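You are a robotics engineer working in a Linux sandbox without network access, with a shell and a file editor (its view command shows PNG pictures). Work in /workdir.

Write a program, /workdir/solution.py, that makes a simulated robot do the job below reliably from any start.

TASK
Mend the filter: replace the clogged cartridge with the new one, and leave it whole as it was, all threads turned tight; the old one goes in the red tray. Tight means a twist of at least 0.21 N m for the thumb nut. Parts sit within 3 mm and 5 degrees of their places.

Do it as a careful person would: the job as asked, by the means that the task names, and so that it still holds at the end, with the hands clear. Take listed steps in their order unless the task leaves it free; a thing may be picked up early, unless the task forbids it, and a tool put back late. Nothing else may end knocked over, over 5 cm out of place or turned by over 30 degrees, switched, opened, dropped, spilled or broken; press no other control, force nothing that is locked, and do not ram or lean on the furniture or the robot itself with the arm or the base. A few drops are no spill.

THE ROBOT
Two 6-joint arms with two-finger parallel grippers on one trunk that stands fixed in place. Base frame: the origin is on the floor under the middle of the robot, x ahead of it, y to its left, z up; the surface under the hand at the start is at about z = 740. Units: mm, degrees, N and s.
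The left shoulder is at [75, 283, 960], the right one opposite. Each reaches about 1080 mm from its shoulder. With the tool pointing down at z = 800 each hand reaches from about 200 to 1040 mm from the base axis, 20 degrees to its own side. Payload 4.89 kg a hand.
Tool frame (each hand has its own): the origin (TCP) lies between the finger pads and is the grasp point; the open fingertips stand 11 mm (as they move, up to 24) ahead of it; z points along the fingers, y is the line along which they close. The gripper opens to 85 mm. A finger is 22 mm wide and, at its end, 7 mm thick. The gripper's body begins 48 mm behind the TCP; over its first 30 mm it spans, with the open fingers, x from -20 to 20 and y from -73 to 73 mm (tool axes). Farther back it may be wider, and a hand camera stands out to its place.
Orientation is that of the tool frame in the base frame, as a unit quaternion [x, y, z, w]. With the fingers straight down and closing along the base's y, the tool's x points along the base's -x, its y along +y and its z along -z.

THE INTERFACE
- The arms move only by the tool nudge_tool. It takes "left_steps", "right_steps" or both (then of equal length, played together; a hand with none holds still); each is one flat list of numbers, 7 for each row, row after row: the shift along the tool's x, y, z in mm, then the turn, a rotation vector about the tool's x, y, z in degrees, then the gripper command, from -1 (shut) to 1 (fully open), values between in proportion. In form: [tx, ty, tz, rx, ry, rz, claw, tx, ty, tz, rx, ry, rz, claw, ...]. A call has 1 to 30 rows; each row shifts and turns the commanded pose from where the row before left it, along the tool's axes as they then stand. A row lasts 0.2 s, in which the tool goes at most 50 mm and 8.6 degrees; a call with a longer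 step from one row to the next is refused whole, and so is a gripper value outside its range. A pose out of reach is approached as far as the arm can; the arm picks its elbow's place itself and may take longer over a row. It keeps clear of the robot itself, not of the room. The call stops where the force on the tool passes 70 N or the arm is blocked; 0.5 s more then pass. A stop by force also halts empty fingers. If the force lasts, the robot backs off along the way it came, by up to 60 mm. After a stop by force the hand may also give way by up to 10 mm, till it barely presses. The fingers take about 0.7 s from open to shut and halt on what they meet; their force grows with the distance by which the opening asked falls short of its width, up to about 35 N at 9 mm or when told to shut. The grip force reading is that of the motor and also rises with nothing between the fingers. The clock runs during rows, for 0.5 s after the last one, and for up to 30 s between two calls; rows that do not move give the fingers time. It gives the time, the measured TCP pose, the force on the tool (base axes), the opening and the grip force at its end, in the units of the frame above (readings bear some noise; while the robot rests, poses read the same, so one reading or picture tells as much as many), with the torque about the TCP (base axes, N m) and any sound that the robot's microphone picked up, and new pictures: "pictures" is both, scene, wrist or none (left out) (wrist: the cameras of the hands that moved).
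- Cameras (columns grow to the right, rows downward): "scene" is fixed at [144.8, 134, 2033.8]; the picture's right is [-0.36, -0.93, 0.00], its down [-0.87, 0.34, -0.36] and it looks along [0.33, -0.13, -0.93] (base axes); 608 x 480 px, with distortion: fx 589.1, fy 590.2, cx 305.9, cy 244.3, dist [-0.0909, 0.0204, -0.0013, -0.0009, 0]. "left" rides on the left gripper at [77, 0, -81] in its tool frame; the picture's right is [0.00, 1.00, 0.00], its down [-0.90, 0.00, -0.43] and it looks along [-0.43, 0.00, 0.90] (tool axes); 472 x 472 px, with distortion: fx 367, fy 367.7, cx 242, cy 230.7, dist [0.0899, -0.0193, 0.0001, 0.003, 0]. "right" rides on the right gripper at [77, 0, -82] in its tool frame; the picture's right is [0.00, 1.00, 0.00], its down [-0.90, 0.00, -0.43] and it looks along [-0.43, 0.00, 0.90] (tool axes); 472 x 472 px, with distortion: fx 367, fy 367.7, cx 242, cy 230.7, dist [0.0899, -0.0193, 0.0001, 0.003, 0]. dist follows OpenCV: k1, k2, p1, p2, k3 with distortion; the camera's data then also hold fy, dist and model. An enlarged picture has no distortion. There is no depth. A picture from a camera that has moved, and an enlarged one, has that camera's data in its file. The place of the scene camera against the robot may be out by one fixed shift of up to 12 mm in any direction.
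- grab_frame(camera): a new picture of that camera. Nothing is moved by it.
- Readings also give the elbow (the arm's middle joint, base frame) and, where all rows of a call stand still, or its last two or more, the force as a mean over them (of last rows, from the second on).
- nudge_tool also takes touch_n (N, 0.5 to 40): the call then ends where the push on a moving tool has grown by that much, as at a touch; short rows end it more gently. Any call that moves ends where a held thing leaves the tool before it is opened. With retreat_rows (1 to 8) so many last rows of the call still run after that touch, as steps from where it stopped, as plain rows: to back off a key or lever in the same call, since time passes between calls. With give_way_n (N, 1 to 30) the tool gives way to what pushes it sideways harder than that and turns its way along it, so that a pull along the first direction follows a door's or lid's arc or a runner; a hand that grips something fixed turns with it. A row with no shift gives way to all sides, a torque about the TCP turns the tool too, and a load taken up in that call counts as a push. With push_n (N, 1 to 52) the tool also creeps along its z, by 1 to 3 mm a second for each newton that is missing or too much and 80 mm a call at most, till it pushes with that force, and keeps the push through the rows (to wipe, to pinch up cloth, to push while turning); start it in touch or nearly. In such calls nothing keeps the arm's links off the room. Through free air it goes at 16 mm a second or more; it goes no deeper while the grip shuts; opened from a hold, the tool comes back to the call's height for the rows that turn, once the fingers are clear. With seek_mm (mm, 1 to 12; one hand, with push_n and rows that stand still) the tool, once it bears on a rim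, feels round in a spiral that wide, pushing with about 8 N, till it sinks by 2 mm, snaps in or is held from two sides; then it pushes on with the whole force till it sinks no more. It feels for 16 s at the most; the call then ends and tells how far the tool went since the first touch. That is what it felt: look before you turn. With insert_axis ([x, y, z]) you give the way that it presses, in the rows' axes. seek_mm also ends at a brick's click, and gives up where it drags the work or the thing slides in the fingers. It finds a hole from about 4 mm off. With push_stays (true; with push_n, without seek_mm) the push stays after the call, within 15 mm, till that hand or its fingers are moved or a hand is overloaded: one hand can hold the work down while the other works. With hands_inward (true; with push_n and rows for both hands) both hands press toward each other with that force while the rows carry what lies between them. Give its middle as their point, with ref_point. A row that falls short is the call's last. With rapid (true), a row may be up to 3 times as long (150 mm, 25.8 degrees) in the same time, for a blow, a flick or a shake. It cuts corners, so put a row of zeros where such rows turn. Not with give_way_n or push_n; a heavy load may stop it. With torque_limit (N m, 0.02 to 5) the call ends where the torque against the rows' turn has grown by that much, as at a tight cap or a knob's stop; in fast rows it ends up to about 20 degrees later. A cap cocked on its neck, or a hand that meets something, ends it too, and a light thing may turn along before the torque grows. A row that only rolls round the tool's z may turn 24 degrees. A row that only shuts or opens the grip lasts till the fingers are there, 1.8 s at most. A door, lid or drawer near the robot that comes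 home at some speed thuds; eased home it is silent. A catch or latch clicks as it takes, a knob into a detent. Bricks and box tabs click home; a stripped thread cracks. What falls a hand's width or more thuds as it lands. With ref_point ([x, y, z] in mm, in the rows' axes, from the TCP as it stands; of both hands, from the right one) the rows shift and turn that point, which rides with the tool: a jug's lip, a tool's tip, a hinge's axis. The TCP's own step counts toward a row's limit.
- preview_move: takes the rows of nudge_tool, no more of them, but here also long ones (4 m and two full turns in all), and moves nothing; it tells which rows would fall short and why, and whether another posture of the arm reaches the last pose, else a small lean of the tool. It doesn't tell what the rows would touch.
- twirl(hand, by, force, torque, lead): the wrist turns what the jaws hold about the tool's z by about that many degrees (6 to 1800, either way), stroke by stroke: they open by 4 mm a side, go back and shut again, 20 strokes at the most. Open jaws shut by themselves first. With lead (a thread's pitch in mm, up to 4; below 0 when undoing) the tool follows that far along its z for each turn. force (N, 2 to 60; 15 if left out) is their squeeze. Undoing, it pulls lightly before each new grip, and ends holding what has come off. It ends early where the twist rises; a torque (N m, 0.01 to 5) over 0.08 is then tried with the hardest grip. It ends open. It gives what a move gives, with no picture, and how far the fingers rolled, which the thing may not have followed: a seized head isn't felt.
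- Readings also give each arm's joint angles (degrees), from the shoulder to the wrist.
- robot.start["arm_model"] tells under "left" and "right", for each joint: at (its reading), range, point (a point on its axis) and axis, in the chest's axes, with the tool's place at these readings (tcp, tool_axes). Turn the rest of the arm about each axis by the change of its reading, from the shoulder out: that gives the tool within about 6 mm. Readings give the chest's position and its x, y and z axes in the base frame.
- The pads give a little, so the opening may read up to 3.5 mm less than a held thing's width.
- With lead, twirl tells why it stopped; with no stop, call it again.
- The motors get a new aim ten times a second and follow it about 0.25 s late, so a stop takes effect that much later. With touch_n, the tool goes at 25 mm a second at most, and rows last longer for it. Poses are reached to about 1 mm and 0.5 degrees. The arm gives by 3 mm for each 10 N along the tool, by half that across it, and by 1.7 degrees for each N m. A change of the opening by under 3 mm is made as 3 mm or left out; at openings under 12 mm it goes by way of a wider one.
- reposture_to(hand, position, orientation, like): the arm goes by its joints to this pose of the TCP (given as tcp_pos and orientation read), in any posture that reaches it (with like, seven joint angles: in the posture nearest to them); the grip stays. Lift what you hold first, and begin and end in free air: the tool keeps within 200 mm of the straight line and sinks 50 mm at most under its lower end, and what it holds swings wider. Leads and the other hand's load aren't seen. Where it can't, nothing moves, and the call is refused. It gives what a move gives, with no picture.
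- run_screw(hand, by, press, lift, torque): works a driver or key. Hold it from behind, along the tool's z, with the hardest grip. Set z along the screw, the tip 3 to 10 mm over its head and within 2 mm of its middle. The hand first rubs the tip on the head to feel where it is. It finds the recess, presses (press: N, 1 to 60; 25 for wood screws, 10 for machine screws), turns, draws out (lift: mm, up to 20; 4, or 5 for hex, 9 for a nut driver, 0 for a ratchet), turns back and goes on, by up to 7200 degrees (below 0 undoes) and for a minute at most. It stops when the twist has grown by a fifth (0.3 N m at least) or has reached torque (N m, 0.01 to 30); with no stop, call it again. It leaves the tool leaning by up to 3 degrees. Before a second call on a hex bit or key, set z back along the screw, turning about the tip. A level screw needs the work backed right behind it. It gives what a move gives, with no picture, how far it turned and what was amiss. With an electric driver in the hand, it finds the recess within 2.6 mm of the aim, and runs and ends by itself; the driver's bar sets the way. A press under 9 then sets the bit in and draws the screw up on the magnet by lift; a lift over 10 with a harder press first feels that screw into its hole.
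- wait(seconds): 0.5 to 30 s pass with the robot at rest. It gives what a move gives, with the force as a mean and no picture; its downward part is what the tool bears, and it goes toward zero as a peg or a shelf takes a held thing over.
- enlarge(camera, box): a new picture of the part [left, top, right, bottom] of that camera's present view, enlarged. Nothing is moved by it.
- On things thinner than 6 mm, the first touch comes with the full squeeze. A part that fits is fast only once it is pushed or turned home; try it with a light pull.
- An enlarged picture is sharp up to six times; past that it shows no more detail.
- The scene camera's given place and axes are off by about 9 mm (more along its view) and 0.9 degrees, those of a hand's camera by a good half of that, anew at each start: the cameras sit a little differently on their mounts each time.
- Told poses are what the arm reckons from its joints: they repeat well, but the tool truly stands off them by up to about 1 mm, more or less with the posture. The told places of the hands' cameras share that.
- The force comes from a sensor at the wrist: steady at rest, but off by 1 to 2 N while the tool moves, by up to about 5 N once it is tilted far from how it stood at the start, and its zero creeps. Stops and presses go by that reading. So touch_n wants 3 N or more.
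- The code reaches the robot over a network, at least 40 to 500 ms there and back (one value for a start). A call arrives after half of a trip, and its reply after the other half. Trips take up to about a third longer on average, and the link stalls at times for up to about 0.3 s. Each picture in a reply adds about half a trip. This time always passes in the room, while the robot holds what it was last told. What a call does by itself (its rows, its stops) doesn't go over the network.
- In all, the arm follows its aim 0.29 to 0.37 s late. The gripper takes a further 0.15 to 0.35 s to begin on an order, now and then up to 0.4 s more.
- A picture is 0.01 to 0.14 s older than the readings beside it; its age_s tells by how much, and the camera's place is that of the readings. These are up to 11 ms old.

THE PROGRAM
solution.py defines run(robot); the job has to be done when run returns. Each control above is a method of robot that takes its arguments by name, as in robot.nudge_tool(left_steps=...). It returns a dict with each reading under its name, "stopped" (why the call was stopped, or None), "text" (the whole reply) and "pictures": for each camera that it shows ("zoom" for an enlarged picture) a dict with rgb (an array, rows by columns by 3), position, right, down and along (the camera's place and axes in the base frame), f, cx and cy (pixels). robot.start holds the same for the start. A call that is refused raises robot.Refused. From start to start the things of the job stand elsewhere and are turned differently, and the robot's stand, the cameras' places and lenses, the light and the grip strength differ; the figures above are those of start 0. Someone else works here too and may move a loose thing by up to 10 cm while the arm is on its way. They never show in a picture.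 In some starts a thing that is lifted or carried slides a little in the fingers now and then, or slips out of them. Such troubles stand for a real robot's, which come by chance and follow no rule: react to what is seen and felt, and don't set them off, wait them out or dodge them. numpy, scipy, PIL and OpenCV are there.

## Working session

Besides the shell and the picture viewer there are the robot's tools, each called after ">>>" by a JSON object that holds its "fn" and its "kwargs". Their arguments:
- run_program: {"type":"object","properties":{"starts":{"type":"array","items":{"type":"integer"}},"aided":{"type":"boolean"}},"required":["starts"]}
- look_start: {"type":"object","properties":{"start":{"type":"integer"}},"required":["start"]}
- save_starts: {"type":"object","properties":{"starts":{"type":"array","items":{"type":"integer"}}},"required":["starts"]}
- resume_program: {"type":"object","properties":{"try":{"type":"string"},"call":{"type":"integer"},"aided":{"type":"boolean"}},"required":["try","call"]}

Start 0 reads:
clock: 0.0
left_tcp_pos: [554.7, 340.5, 1065.3]
left_orientation: [0.001, 1.0, 0.0, -0.001]
left_contact_force: [0.0, 0.2, -0.1]
left_moment: [-0.02, 0.0, 0.0]
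left_opening: 85.2
left_finger_force: 0.0
left_joint angles: [-6.4, -0.2, 0.0, 101.6, 101.3, 90.0, -6.4]
left_elbow: [59.9, 413.1, 1384.8]
right_tcp_pos: [537.4, -159.9, 1101.3]
right_orientation: [0.001, 1.0, 0.001, 0.001]
right_contact_force: [0.2, 0.0, 0.1]
right_moment: [0.0, 0.02, 0.0]
right_opening: 85.2
right_finger_force: 0.0
right_joint angles: [14.3, 4.9, 0.0, 91.0, 96.0, 89.9, 14.4]
right_elbow: [93.0, -404.1, 1383.1]
chest position: [-0.2, 0.1, 959.9]
chest axes: [[1.0, -0.0004, 0.0], [0.0004, 1.0, 0.0], [0.0, 0.0, 1.0]]
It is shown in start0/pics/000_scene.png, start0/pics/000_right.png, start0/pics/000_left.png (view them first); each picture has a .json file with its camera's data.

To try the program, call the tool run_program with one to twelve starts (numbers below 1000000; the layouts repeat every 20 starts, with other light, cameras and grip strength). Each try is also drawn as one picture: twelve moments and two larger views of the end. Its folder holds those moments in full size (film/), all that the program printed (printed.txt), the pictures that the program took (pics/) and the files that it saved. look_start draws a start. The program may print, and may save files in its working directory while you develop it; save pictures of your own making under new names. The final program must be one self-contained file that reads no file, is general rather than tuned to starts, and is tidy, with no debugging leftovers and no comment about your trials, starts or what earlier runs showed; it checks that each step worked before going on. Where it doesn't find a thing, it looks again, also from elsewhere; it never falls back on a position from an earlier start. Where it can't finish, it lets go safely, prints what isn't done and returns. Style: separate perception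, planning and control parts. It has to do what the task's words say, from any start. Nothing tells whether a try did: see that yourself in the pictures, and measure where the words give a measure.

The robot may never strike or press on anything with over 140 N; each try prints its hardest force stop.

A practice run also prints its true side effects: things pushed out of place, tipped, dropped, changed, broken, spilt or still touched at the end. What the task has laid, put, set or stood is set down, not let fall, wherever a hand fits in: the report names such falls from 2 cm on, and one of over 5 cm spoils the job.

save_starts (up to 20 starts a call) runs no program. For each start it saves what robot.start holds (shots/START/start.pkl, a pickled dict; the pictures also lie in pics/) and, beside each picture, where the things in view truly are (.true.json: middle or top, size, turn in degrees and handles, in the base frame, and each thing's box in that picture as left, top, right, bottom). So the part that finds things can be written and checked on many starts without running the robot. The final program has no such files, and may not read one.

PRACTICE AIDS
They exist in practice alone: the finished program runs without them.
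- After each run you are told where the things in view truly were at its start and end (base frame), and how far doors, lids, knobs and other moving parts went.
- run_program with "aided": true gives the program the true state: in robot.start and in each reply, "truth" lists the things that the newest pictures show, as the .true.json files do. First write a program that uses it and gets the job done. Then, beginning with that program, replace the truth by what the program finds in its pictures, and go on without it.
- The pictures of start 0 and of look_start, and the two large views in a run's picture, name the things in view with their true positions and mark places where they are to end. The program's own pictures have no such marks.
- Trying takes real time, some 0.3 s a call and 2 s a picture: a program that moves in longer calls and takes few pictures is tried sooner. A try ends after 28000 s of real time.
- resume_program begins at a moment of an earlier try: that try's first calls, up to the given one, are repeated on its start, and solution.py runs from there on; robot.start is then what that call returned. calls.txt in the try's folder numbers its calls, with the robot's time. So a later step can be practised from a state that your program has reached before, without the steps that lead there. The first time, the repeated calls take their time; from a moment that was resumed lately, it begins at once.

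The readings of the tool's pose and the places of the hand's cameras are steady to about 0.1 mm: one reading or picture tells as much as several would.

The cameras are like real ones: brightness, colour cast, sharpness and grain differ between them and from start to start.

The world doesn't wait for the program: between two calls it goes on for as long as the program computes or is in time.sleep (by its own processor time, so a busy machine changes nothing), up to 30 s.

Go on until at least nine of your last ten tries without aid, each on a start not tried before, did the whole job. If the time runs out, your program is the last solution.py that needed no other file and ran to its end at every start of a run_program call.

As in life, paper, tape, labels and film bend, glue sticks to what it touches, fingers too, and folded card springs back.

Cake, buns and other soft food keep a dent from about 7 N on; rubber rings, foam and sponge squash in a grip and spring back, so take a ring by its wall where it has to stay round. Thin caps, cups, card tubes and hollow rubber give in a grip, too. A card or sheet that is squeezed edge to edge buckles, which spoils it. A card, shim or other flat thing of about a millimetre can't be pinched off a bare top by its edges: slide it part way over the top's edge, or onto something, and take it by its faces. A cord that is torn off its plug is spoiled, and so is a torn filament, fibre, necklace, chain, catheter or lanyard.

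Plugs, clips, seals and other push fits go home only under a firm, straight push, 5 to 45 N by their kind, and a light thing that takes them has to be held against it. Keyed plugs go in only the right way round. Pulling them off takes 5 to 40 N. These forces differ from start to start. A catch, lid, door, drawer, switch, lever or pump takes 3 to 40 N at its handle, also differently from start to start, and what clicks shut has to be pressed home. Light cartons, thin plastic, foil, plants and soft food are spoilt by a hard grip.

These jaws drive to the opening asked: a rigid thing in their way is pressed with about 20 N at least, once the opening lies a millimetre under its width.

```bash
cd /workdir; ls -laR . | head -50; cat start0/pics/*.json; nproc; python3 -V
```

```text
.:
total 16
drwxr-xr-x  4 agent agent 4096 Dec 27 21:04 .
drwxr-xr-x 22 root  root  4096 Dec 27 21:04 ..
drwxr-xr-x  2 agent agent 4096 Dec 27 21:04 pics
drwxr-xr-x  3 agent agent 4096 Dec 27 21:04 start0

./pics:
total 8
drwxr-xr-x 2 agent agent 4096 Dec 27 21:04 .
drwxr-xr-x 4 agent agent 4096 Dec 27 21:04 ..

./start0:
total 12
drwxr-xr-x 3 agent agent 4096 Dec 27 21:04 .
drwxr-xr-x 4 agent agent 4096 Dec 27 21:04 ..
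drwxr-xr-x 2 agent agent 4096 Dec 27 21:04 pics

./start0/pics:
total 924
drwxr-xr-x 2 agent agent   4096 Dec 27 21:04 .
drwxr-xr-x 3 agent agent   4096 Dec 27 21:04 ..
-rw-r--r-- 1 agent agent    269 Jan  1  1970 000_left.json
-rw-r--r-- 1 agent agent 235155 Jan  1  1970 000_left.png
-rw-r--r-- 1 agent agent    268 Jan  1  1970 000_right.json
-rw-r--r-- 1 agent agent 288516 Jan  1  1970 000_right.png
-rw-r--r-- 1 agent agent    276 Jan  1  1970 000_scene.json
-rw-r--r-- 1 agent agent 396678 Jan  1  1970 000_scene.png
{"position": [478.5, 339.8, 1146.6], "right": [0.0002, 1.0, -0.0004], "down": [0.9034, -0.0, 0.4288], "along": [0.4288, -0.0006, -0.9034], "f": 367.0, "cx": 242.0, "cy": 230.7, "fy": 367.7, "dist": [0.0899, -0.0193, 0.0001, 0.003, 0], "model": "radial", "age_s": 0.037}{"position": [460.5, -160.3, 1183.7], "right": [0.001, 1.0, 0.0018], "down": [0.902, -0.0017, 0.4318], "along": [0.4318, 0.0012, -0.902], "f": 367.0, "cx": 242.0, "cy": 230.7, "fy": 367.7, "dist": [0.0899, -0.0193, 0.0001, 0.003, 0], "model": "radial", "age_s": 0.043}{"position": [144.8, 134.0, 2033.8], "right": [-0.3594, -0.9332, 0.0], "down": [-0.8716, 0.3357, -0.3573], "along": [0.3334, -0.1284, -0.934], "f": 589.1, "cx": 305.9, "cy": 244.3, "fy": 590.2, "dist": [-0.0909, 0.0204, -0.0013, -0.0009, 0], "model": "radial", "age_s": 0.021}2
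Python 3.13.15
```

View /workdir/start0/pics/000_scene.png

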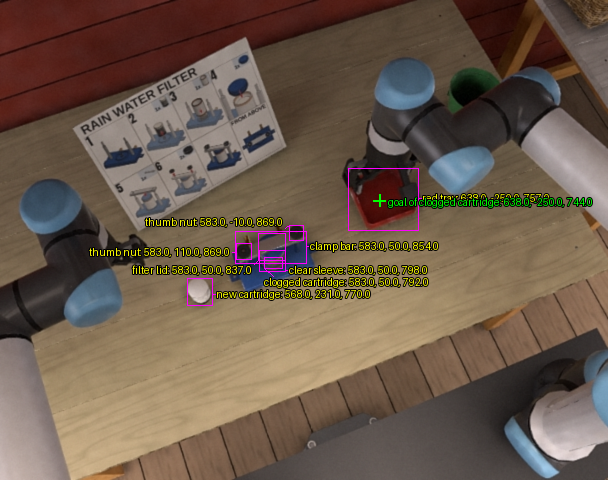

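View /workdir/start0/pics/000_right.png

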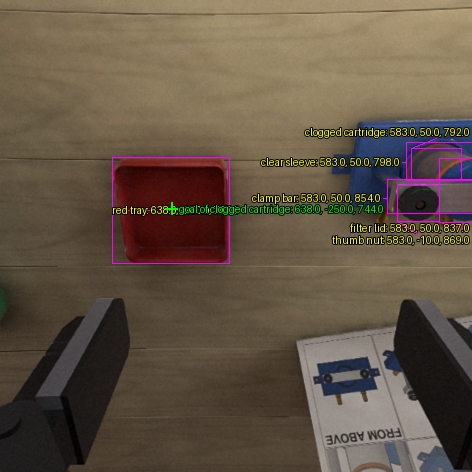

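View /workdir/start0/pics/000_left.png

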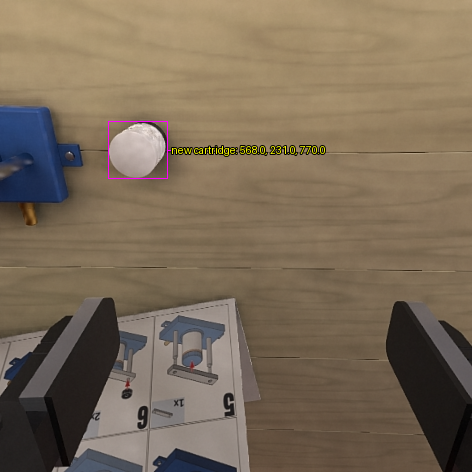

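>>> {"fn": "save_starts", "kwargs": {"starts": [0,1,2,3,4,5,6,7,8,9,10,11,12,13,14,15,16,17,18,19]}}

```text
shots/0: start.pkl, pics/000_scene.true.json, pics/000_right.true.json, pics/000_left.true.json
shots/1: start.pkl, pics/000_scene.true.json, pics/000_right.true.json, pics/000_left.true.json
shots/2: start.pkl, pics/000_scene.true.json, pics/000_right.true.json, pics/000_left.true.json
shots/3: start.pkl, pics/000_scene.true.json, pics/000_right.true.json, pics/000_left.true.json
shots/4: start.pkl, pics/000_scene.true.json, pics/000_right.true.json, pics/000_left.true.json
shots/5: start.pkl, pics/000_scene.true.json, pics/000_right.true.json, pics/000_left.true.json
shots/6: start.pkl, pics/000_scene.true.json, pics/000_right.true.json, pics/000_left.true.json
shots/7: start.pkl, pics/000_scene.true.json, pics/000_right.true.json, pics/000_left.true.json
shots/8: start.pkl, pics/000_scene.true.json, pics/000_right.true.json, pics/000_left.true.json
shots/9: start.pkl, pics/000_scene.true.json, pics/000_right.true.json, pics/000_left.true.json
shots/10: start.pkl, pics/000_scene.true.json, pics/000_right.true.json, pics/000_left.true.json
shots/11: start.pkl, pics/000_scene.true.json, pics/000_right.true.json, pics/000_left.true.json
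shots/12: start.pkl, pics/000_scene.true.json, pics/000_right.true.json, pics/000_left.true.json
shots/13: start.pkl, pics/000_scene.true.json, pics/000_right.true.json, pics/000_left.true.json
shots/14: start.pkl, pics/000_scene.true.json, pics/000_right.true.json, pics/000_left.true.json
shots/15: start.pkl, pics/000_scene.true.json, pics/000_right.true.json, pics/000_left.true.json
shots/16: start.pkl, pics/000_scene.true.json, pics/000_right.true.json, pics/000_left.true.json
shots/17: start.pkl, pics/000_scene.true.json, pics/000_right.true.json, pics/000_left.true.json
shots/18: start.pkl, pics/000_scene.true.json, pics/000_right.true.json, pics/000_left.true.json
shots/19: start.pkl, pics/000_scene.true.json, pics/000_right.true.json, pics/000_left.true.json
```

```bash
cd /workdir; ls -R shots/0; cat shots/0/pics/000_scene.true.json; echo; python3 -c "
import pickle
d=pickle.load(open('shots/0/start.pkl','rb'))
for k,v in d.items():
    if k=='pictures':
        for c,p in v.items(): print(c,{a:(b.shape if hasattr(b,'shape') and a=='rgb' else b) for a,b in p.items()})
    else: print(k,repr(v))
"
```

```text
shots/0:
pics
start.pkl

shots/0/pics:
000_left.json
000_left.png
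000_left.true.json
000_right.json
000_right.png
000_right.true.json
000_scene.json
000_scene.png
000_scene.true.json
{"time_s": 0.0, "things": [{"name": "new cartridge", "centre": [568.0, 231.0, 770.0], "size": [44.0, 44.0, 60.0], "yaw": 109.0, "tilt": 0, "foot_top_z": [740.0, 800.0], "box": [187, 278, 212, 305]}, {"name": "clear sleeve", "centre": [583.0, 50.0, 798.0], "size": [58.0, 58.0, 72.0], "yaw": -90.0, "tilt": 0, "foot_top_z": [762.0, 834.0], "box": [259, 250, 285, 271]}, {"name": "filter lid", "centre": [583.0, 50.0, 837.0], "size": [58.0, 58.0, 22.0], "yaw": -90.0, "tilt": 0, "foot_top_z": [826.0, 848.0], "box": [258, 233, 285, 260]}, {"name": "clamp bar", "centre": [583.0, 50.0, 854.0], "size": [152.0, 28.0, 12.0], "yaw": -90.0, "tilt": 0, "foot_top_z": [848.0, 860.0], "box": [235, 231, 306, 263]}, {"name": "thumb nut", "centre": [583.0, 110.0, 869.0], "size": [30.0, 30.0, 17.0], "yaw": -90.0, "tilt": 0, "foot_top_z": [860.0, 877.0], "box": [236, 243, 251, 259]}, {"name": "thumb nut", "centre": [583.0, -10.0, 869.0], "size": [30.0, 30.0, 17.0], "yaw": -90.0, "tilt": 0, "foot_top_z": [860.0, 877.0], "box": [289, 225, 303, 240]}, {"name": "clogged cartridge", "centre": [583.0, 50.0, 792.0], "size": [44.0, 44.0, 60.0], "yaw": -90.0, "tilt": 0, "foot_top_z": [762.0, 822.0], "box": [264, 257, 282, 268]}, {"name": "red tray", "top": [638.0, -250.0, 744.0], "size": [120.0, 120.0], "yaw": 180.0}, {"name": "red tray", "centre": [638.0, -250.0, 757.0], "size": [130.0, 130.0, 35.0], "yaw": -90.0, "tilt": 0, "foot_top_z": [740.0, 775.0], "box": [348, 168, 418, 230]}]}
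stopped None
text 'clock: 0.0\nleft_tcp_pos: [554.7, 340.5, 1065.3]\nleft_orientation: [0.001, 1.0, 0.0, -0.001]\nleft_contact_force: [0.0, 0.2, -0.1]\nleft_moment: [-0.02, 0.0, 0.0]\nleft_opening: 85.2\nleft_finger_force: 0.0\nleft_joint angles: [-6.4, -0.2, 0.0, 101.6, 101.3, 90.0, -6.4]\nleft_elbow: [59.9, 413.1, 1384.8]\nright_tcp_pos: [537.4, -159.9, 1101.3]\nright_orientation: [0.001, 1.0, 0.001, 0.001]\nright_contact_force: [0.2, 0.0, 0.1]\nright_moment: [0.0, 0.02, 0.0]\nright_opening: 85.2\nright_finger_force: 0.0\nright_joint angles: [14.3, 4.9, 0.0, 91.0, 96.0, 89.9, 14.4]\nright_elbow: [93.0, -404.1, 1383.1]\nchest position: [-0.2, 0.1, 959.9]\nchest axes: [[1.0, -0.0004, 0.0], [0.0004, 1.0, 0.0], [0.0, 0.0, 1.0]]'
clock 0.0
left_tcp_pos [554.7, 340.5, 1065.3]
left_orientation [0.001, 1.0, 0.0, -0.001]
left_contact_force [0.0, 0.2, -0.1]
left_moment [-0.02, 0.0, 0.0]
left_opening 85.2
left_finger_force 0.0
left_joint angles [-6.4, -0.2, 0.0, 101.6, 101.3, 90.0, -6.4]
left_elbow [59.9, 413.1, 1384.8]
right_tcp_pos [537.4, -159.9, 1101.3]
right_orientation [0.001, 1.0, 0.001, 0.001]
right_contact_force [0.2, 0.0, 0.1]
right_moment [0.0, 0.02, 0.0]
right_opening 85.2
right_finger_force 0.0
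right_joint angles [14.3, 4.9, 0.0, 91.0, 96.0, 89.9, 14.4]
right_elbow [93.0, -404.1, 1383.1]
chest position [-0.2, 0.1, 959.9]
chest axes [[1.0, -0.0004, 0.0], [0.0004, 1.0, 0.0], [0.0, 0.0, 1.0]]
scene {'position': array([ 144.8,  134. , 2033.8]), 'right': array([-0.3594, -0.9332,  0.    ]), 'down': array([-0.8716,  0.3357, -0.3573]), 'along': array([ 0.3334, -0.1284, -0.934 ]), 'f': 589.1, 'cx': 305.9, 'cy': 244.3, 'fy': 590.2, 'dist': array([-0.0909,  0.0204, -0.0013, -0.0009,  0.    ]), 'model': 'radial', 'age_s': 0.021, 'rgb': (480, 608, 3)}
right {'position': array([ 460.5, -160.3, 1183.7]), 'right': array([0.001 , 1.    , 0.0018]), 'down': array([ 0.902 , -0.0017,  0.4318]), 'along': array([ 0.4318,  0.0012, -0.902 ]), 'f': 367.0, 'cx': 242.0, 'cy': 230.7, 'fy': 367.7, 'dist': array([ 0.0899, -0.0193,  0.0001,  0.003 ,  0.    ]), 'model': 'radial', 'age_s': 0.043, 'rgb': (472, 472, 3)}
left {'position': array([ 478.5,  339.8, 1146.6]), 'right': array([ 2.e-04,  1.e+00, -4.e-04]), 'down': array([ 0.9034, -0.    ,  0.4288]), 'along': array([ 4.288e-01, -6.000e-04, -9.034e-01]), 'f': 367.0, 'cx': 242.0, 'cy': 230.7, 'fy': 367.7, 'dist': array([ 0.0899, -0.0193,  0.0001,  0.003 ,  0.    ]), 'model': 'radial', 'age_s': 0.037, 'rgb': (472, 472, 3)}
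arm_model {'left': {'at': [-6.41, -0.16, 0.01, 101.56, 101.29, 89.98, -6.44], 'range': [[-170.0, 170.0], [-95.0, 112.0], [0.0, 0.0], [2.0, 164.0], [-66.0, 273.0], [-170.0, 170.0], [-175.0, 175.0]], 'point': [[60.0, 420.0, 0.0], [75.4, 282.9, 0.0], [75.4, 282.9, 0.0], [59.6, 412.9, 425.0], [441.5, 455.8, 347.5], [455.6, 329.6, 347.5], [554.8, 340.7, 247.3]], 'axis': [[0.0, 0.0, -1.0], [-0.1117, 0.9937, 0.0], [0.0, 0.0, 0.0], [-0.1117, 0.9937, 0.0], [0.1117, -0.9937, 0.0], [0.9937, 0.1117, -0.0019], [0.0019, 0.0005, 1.0]], 'slides': [False, False, False, False, False, False, False], 'tcp': [554.6, 340.7, 105.3], 'tool_axes': [[-1.0, 0.0005, 0.0019], [0.0005, 1.0, -0.0005], [-0.0019, -0.0005, -1.0]]}, 'right': {'at': [14.3, 4.92, 0.0, 90.98, 96.02, 89.92, 14.37], 'range': [[-170.0, 170.0], [-95.0, 112.0], [0.0, 0.0], [2.0, 164.0], [-66.0, 273.0], [-170.0, 170.0], [-175.0, 175.0]], 'point': [[60.0, -420.0, 0.0], [25.9, -286.3, 0.0], [25.9, -286.3, 0.0], [93.6, -404.2, 423.4], [471.5, -307.9, 383.1], [440.1, -184.8, 383.1], [537.1, -159.9, 283.3]], 'axis': [[0.0, 0.0, 1.0], [-0.247, 0.969, 0.0], [0.0, 0.0, 0.0], [-0.247, 0.969, 0.0], [0.247, -0.969, 0.0], [-0.969, -0.247, -0.0021], [0.0016, 0.0019, -1.0]], 'slides': [False, False, False, False, False, False, False], 'tcp': [537.4, -159.6, 141.3], 'tool_axes': [[-1.0, 0.0012, -0.0016], [0.0012, 1.0, 0.0019], [0.0016, 0.0019, -1.0]]}}
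```

```bash
cd /workdir; python3 -c "
from PIL import Image
for k in range(2):
  W=Image.new('RGB',(608*3,480*3))
  for i in range(9):
    W.paste(Image.open(f'shots/{k*9+i}/pics/000_scene.png'),((i%3)*608,(i//3)*480))
  W.save(f'm{k}.png')
"; python3 - <<'E'
import json
for i in range(20):
    t=json.load(open(f'/workdir/shots/{i}/pics/000_scene.true.json'))
    print(i, t if i==1 else '')
E
```

```text
0 
1 {'time_s': 0.0, 'things': [{'name': 'new cartridge', 'centre': [551.0, 317.0, 770.0], 'size': [44.0, 44.0, 60.0], 'yaw': 114.0, 'tilt': 0, 'foot_top_z': [740.0, 800.0], 'box': [136, 365, 177, 418]}, {'name': 'clear sleeve', 'centre': [483.0, -100.0, 798.0], 'size': [58.0, 58.0, 72.0], 'yaw': -90.0, 'tilt': 0, 'foot_top_z': [762.0, 834.0], 'box': [328, 217, 357, 255]}, {'name': 'filter lid', 'centre': [483.0, -100.0, 837.0], 'size': [58.0, 58.0, 22.0], 'yaw': -90.0, 'tilt': 0, 'foot_top_z': [826.0, 848.0], 'box': [325, 201, 357, 225]}, {'name': 'clamp bar', 'centre': [483.0, -100.0, 854.0], 'size': [152.0, 28.0, 12.0], 'yaw': -90.0, 'tilt': 0, 'foot_top_z': [848.0, 860.0], 'box': [312, 184, 366, 233]}, {'name': 'thumb nut', 'centre': [483.0, -40.0, 869.0], 'size': [30.0, 30.0, 17.0], 'yaw': -90.0, 'tilt': 0, 'foot_top_z': [860.0, 877.0], 'box': [314, 206, 333, 223]}, {'name': 'thumb nut', 'centre': [483.0, -160.0, 869.0], 'size': [30.0, 30.0, 17.0], 'yaw': -90.0, 'tilt': 0, 'foot_top_z': [860.0, 877.0], 'box': [347, 174, 364, 189]}, {'name': 'clogged cartridge', 'centre': [483.0, -100.0, 792.0], 'size': [44.0, 44.0, 60.0], 'yaw': -90.0, 'tilt': 0, 'foot_top_z': [762.0, 822.0], 'box': [328, 224, 353, 255]}, {'name': 'red tray', 'top': [538.0, -400.0, 744.0], 'size': [120.0, 120.0], 'yaw': -180.0}, {'name': 'leaflet', 'centre': [723.0, -236.0, 873.0], 'size': [420.0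, 193.0, 265.0], 'yaw': -91.0, 'tilt': 0, 'foot_top_z': [740.0, 1005.0], 'box': [165, 38, 353, 256]}, {'name': 'red tray', 'centre': [538.0, -400.0, 757.0], 'size': [130.0, 130.0, 35.0], 'yaw': -90.0, 'tilt': 0, 'foot_top_z': [740.0, 775.0], 'box': [342, 145, 417, 195]}]}
2 
3 
4 
5 
6 
7 
8 
9 
10 
11 
12 
13 
14 
15 
16 
17 
18 
19 
```

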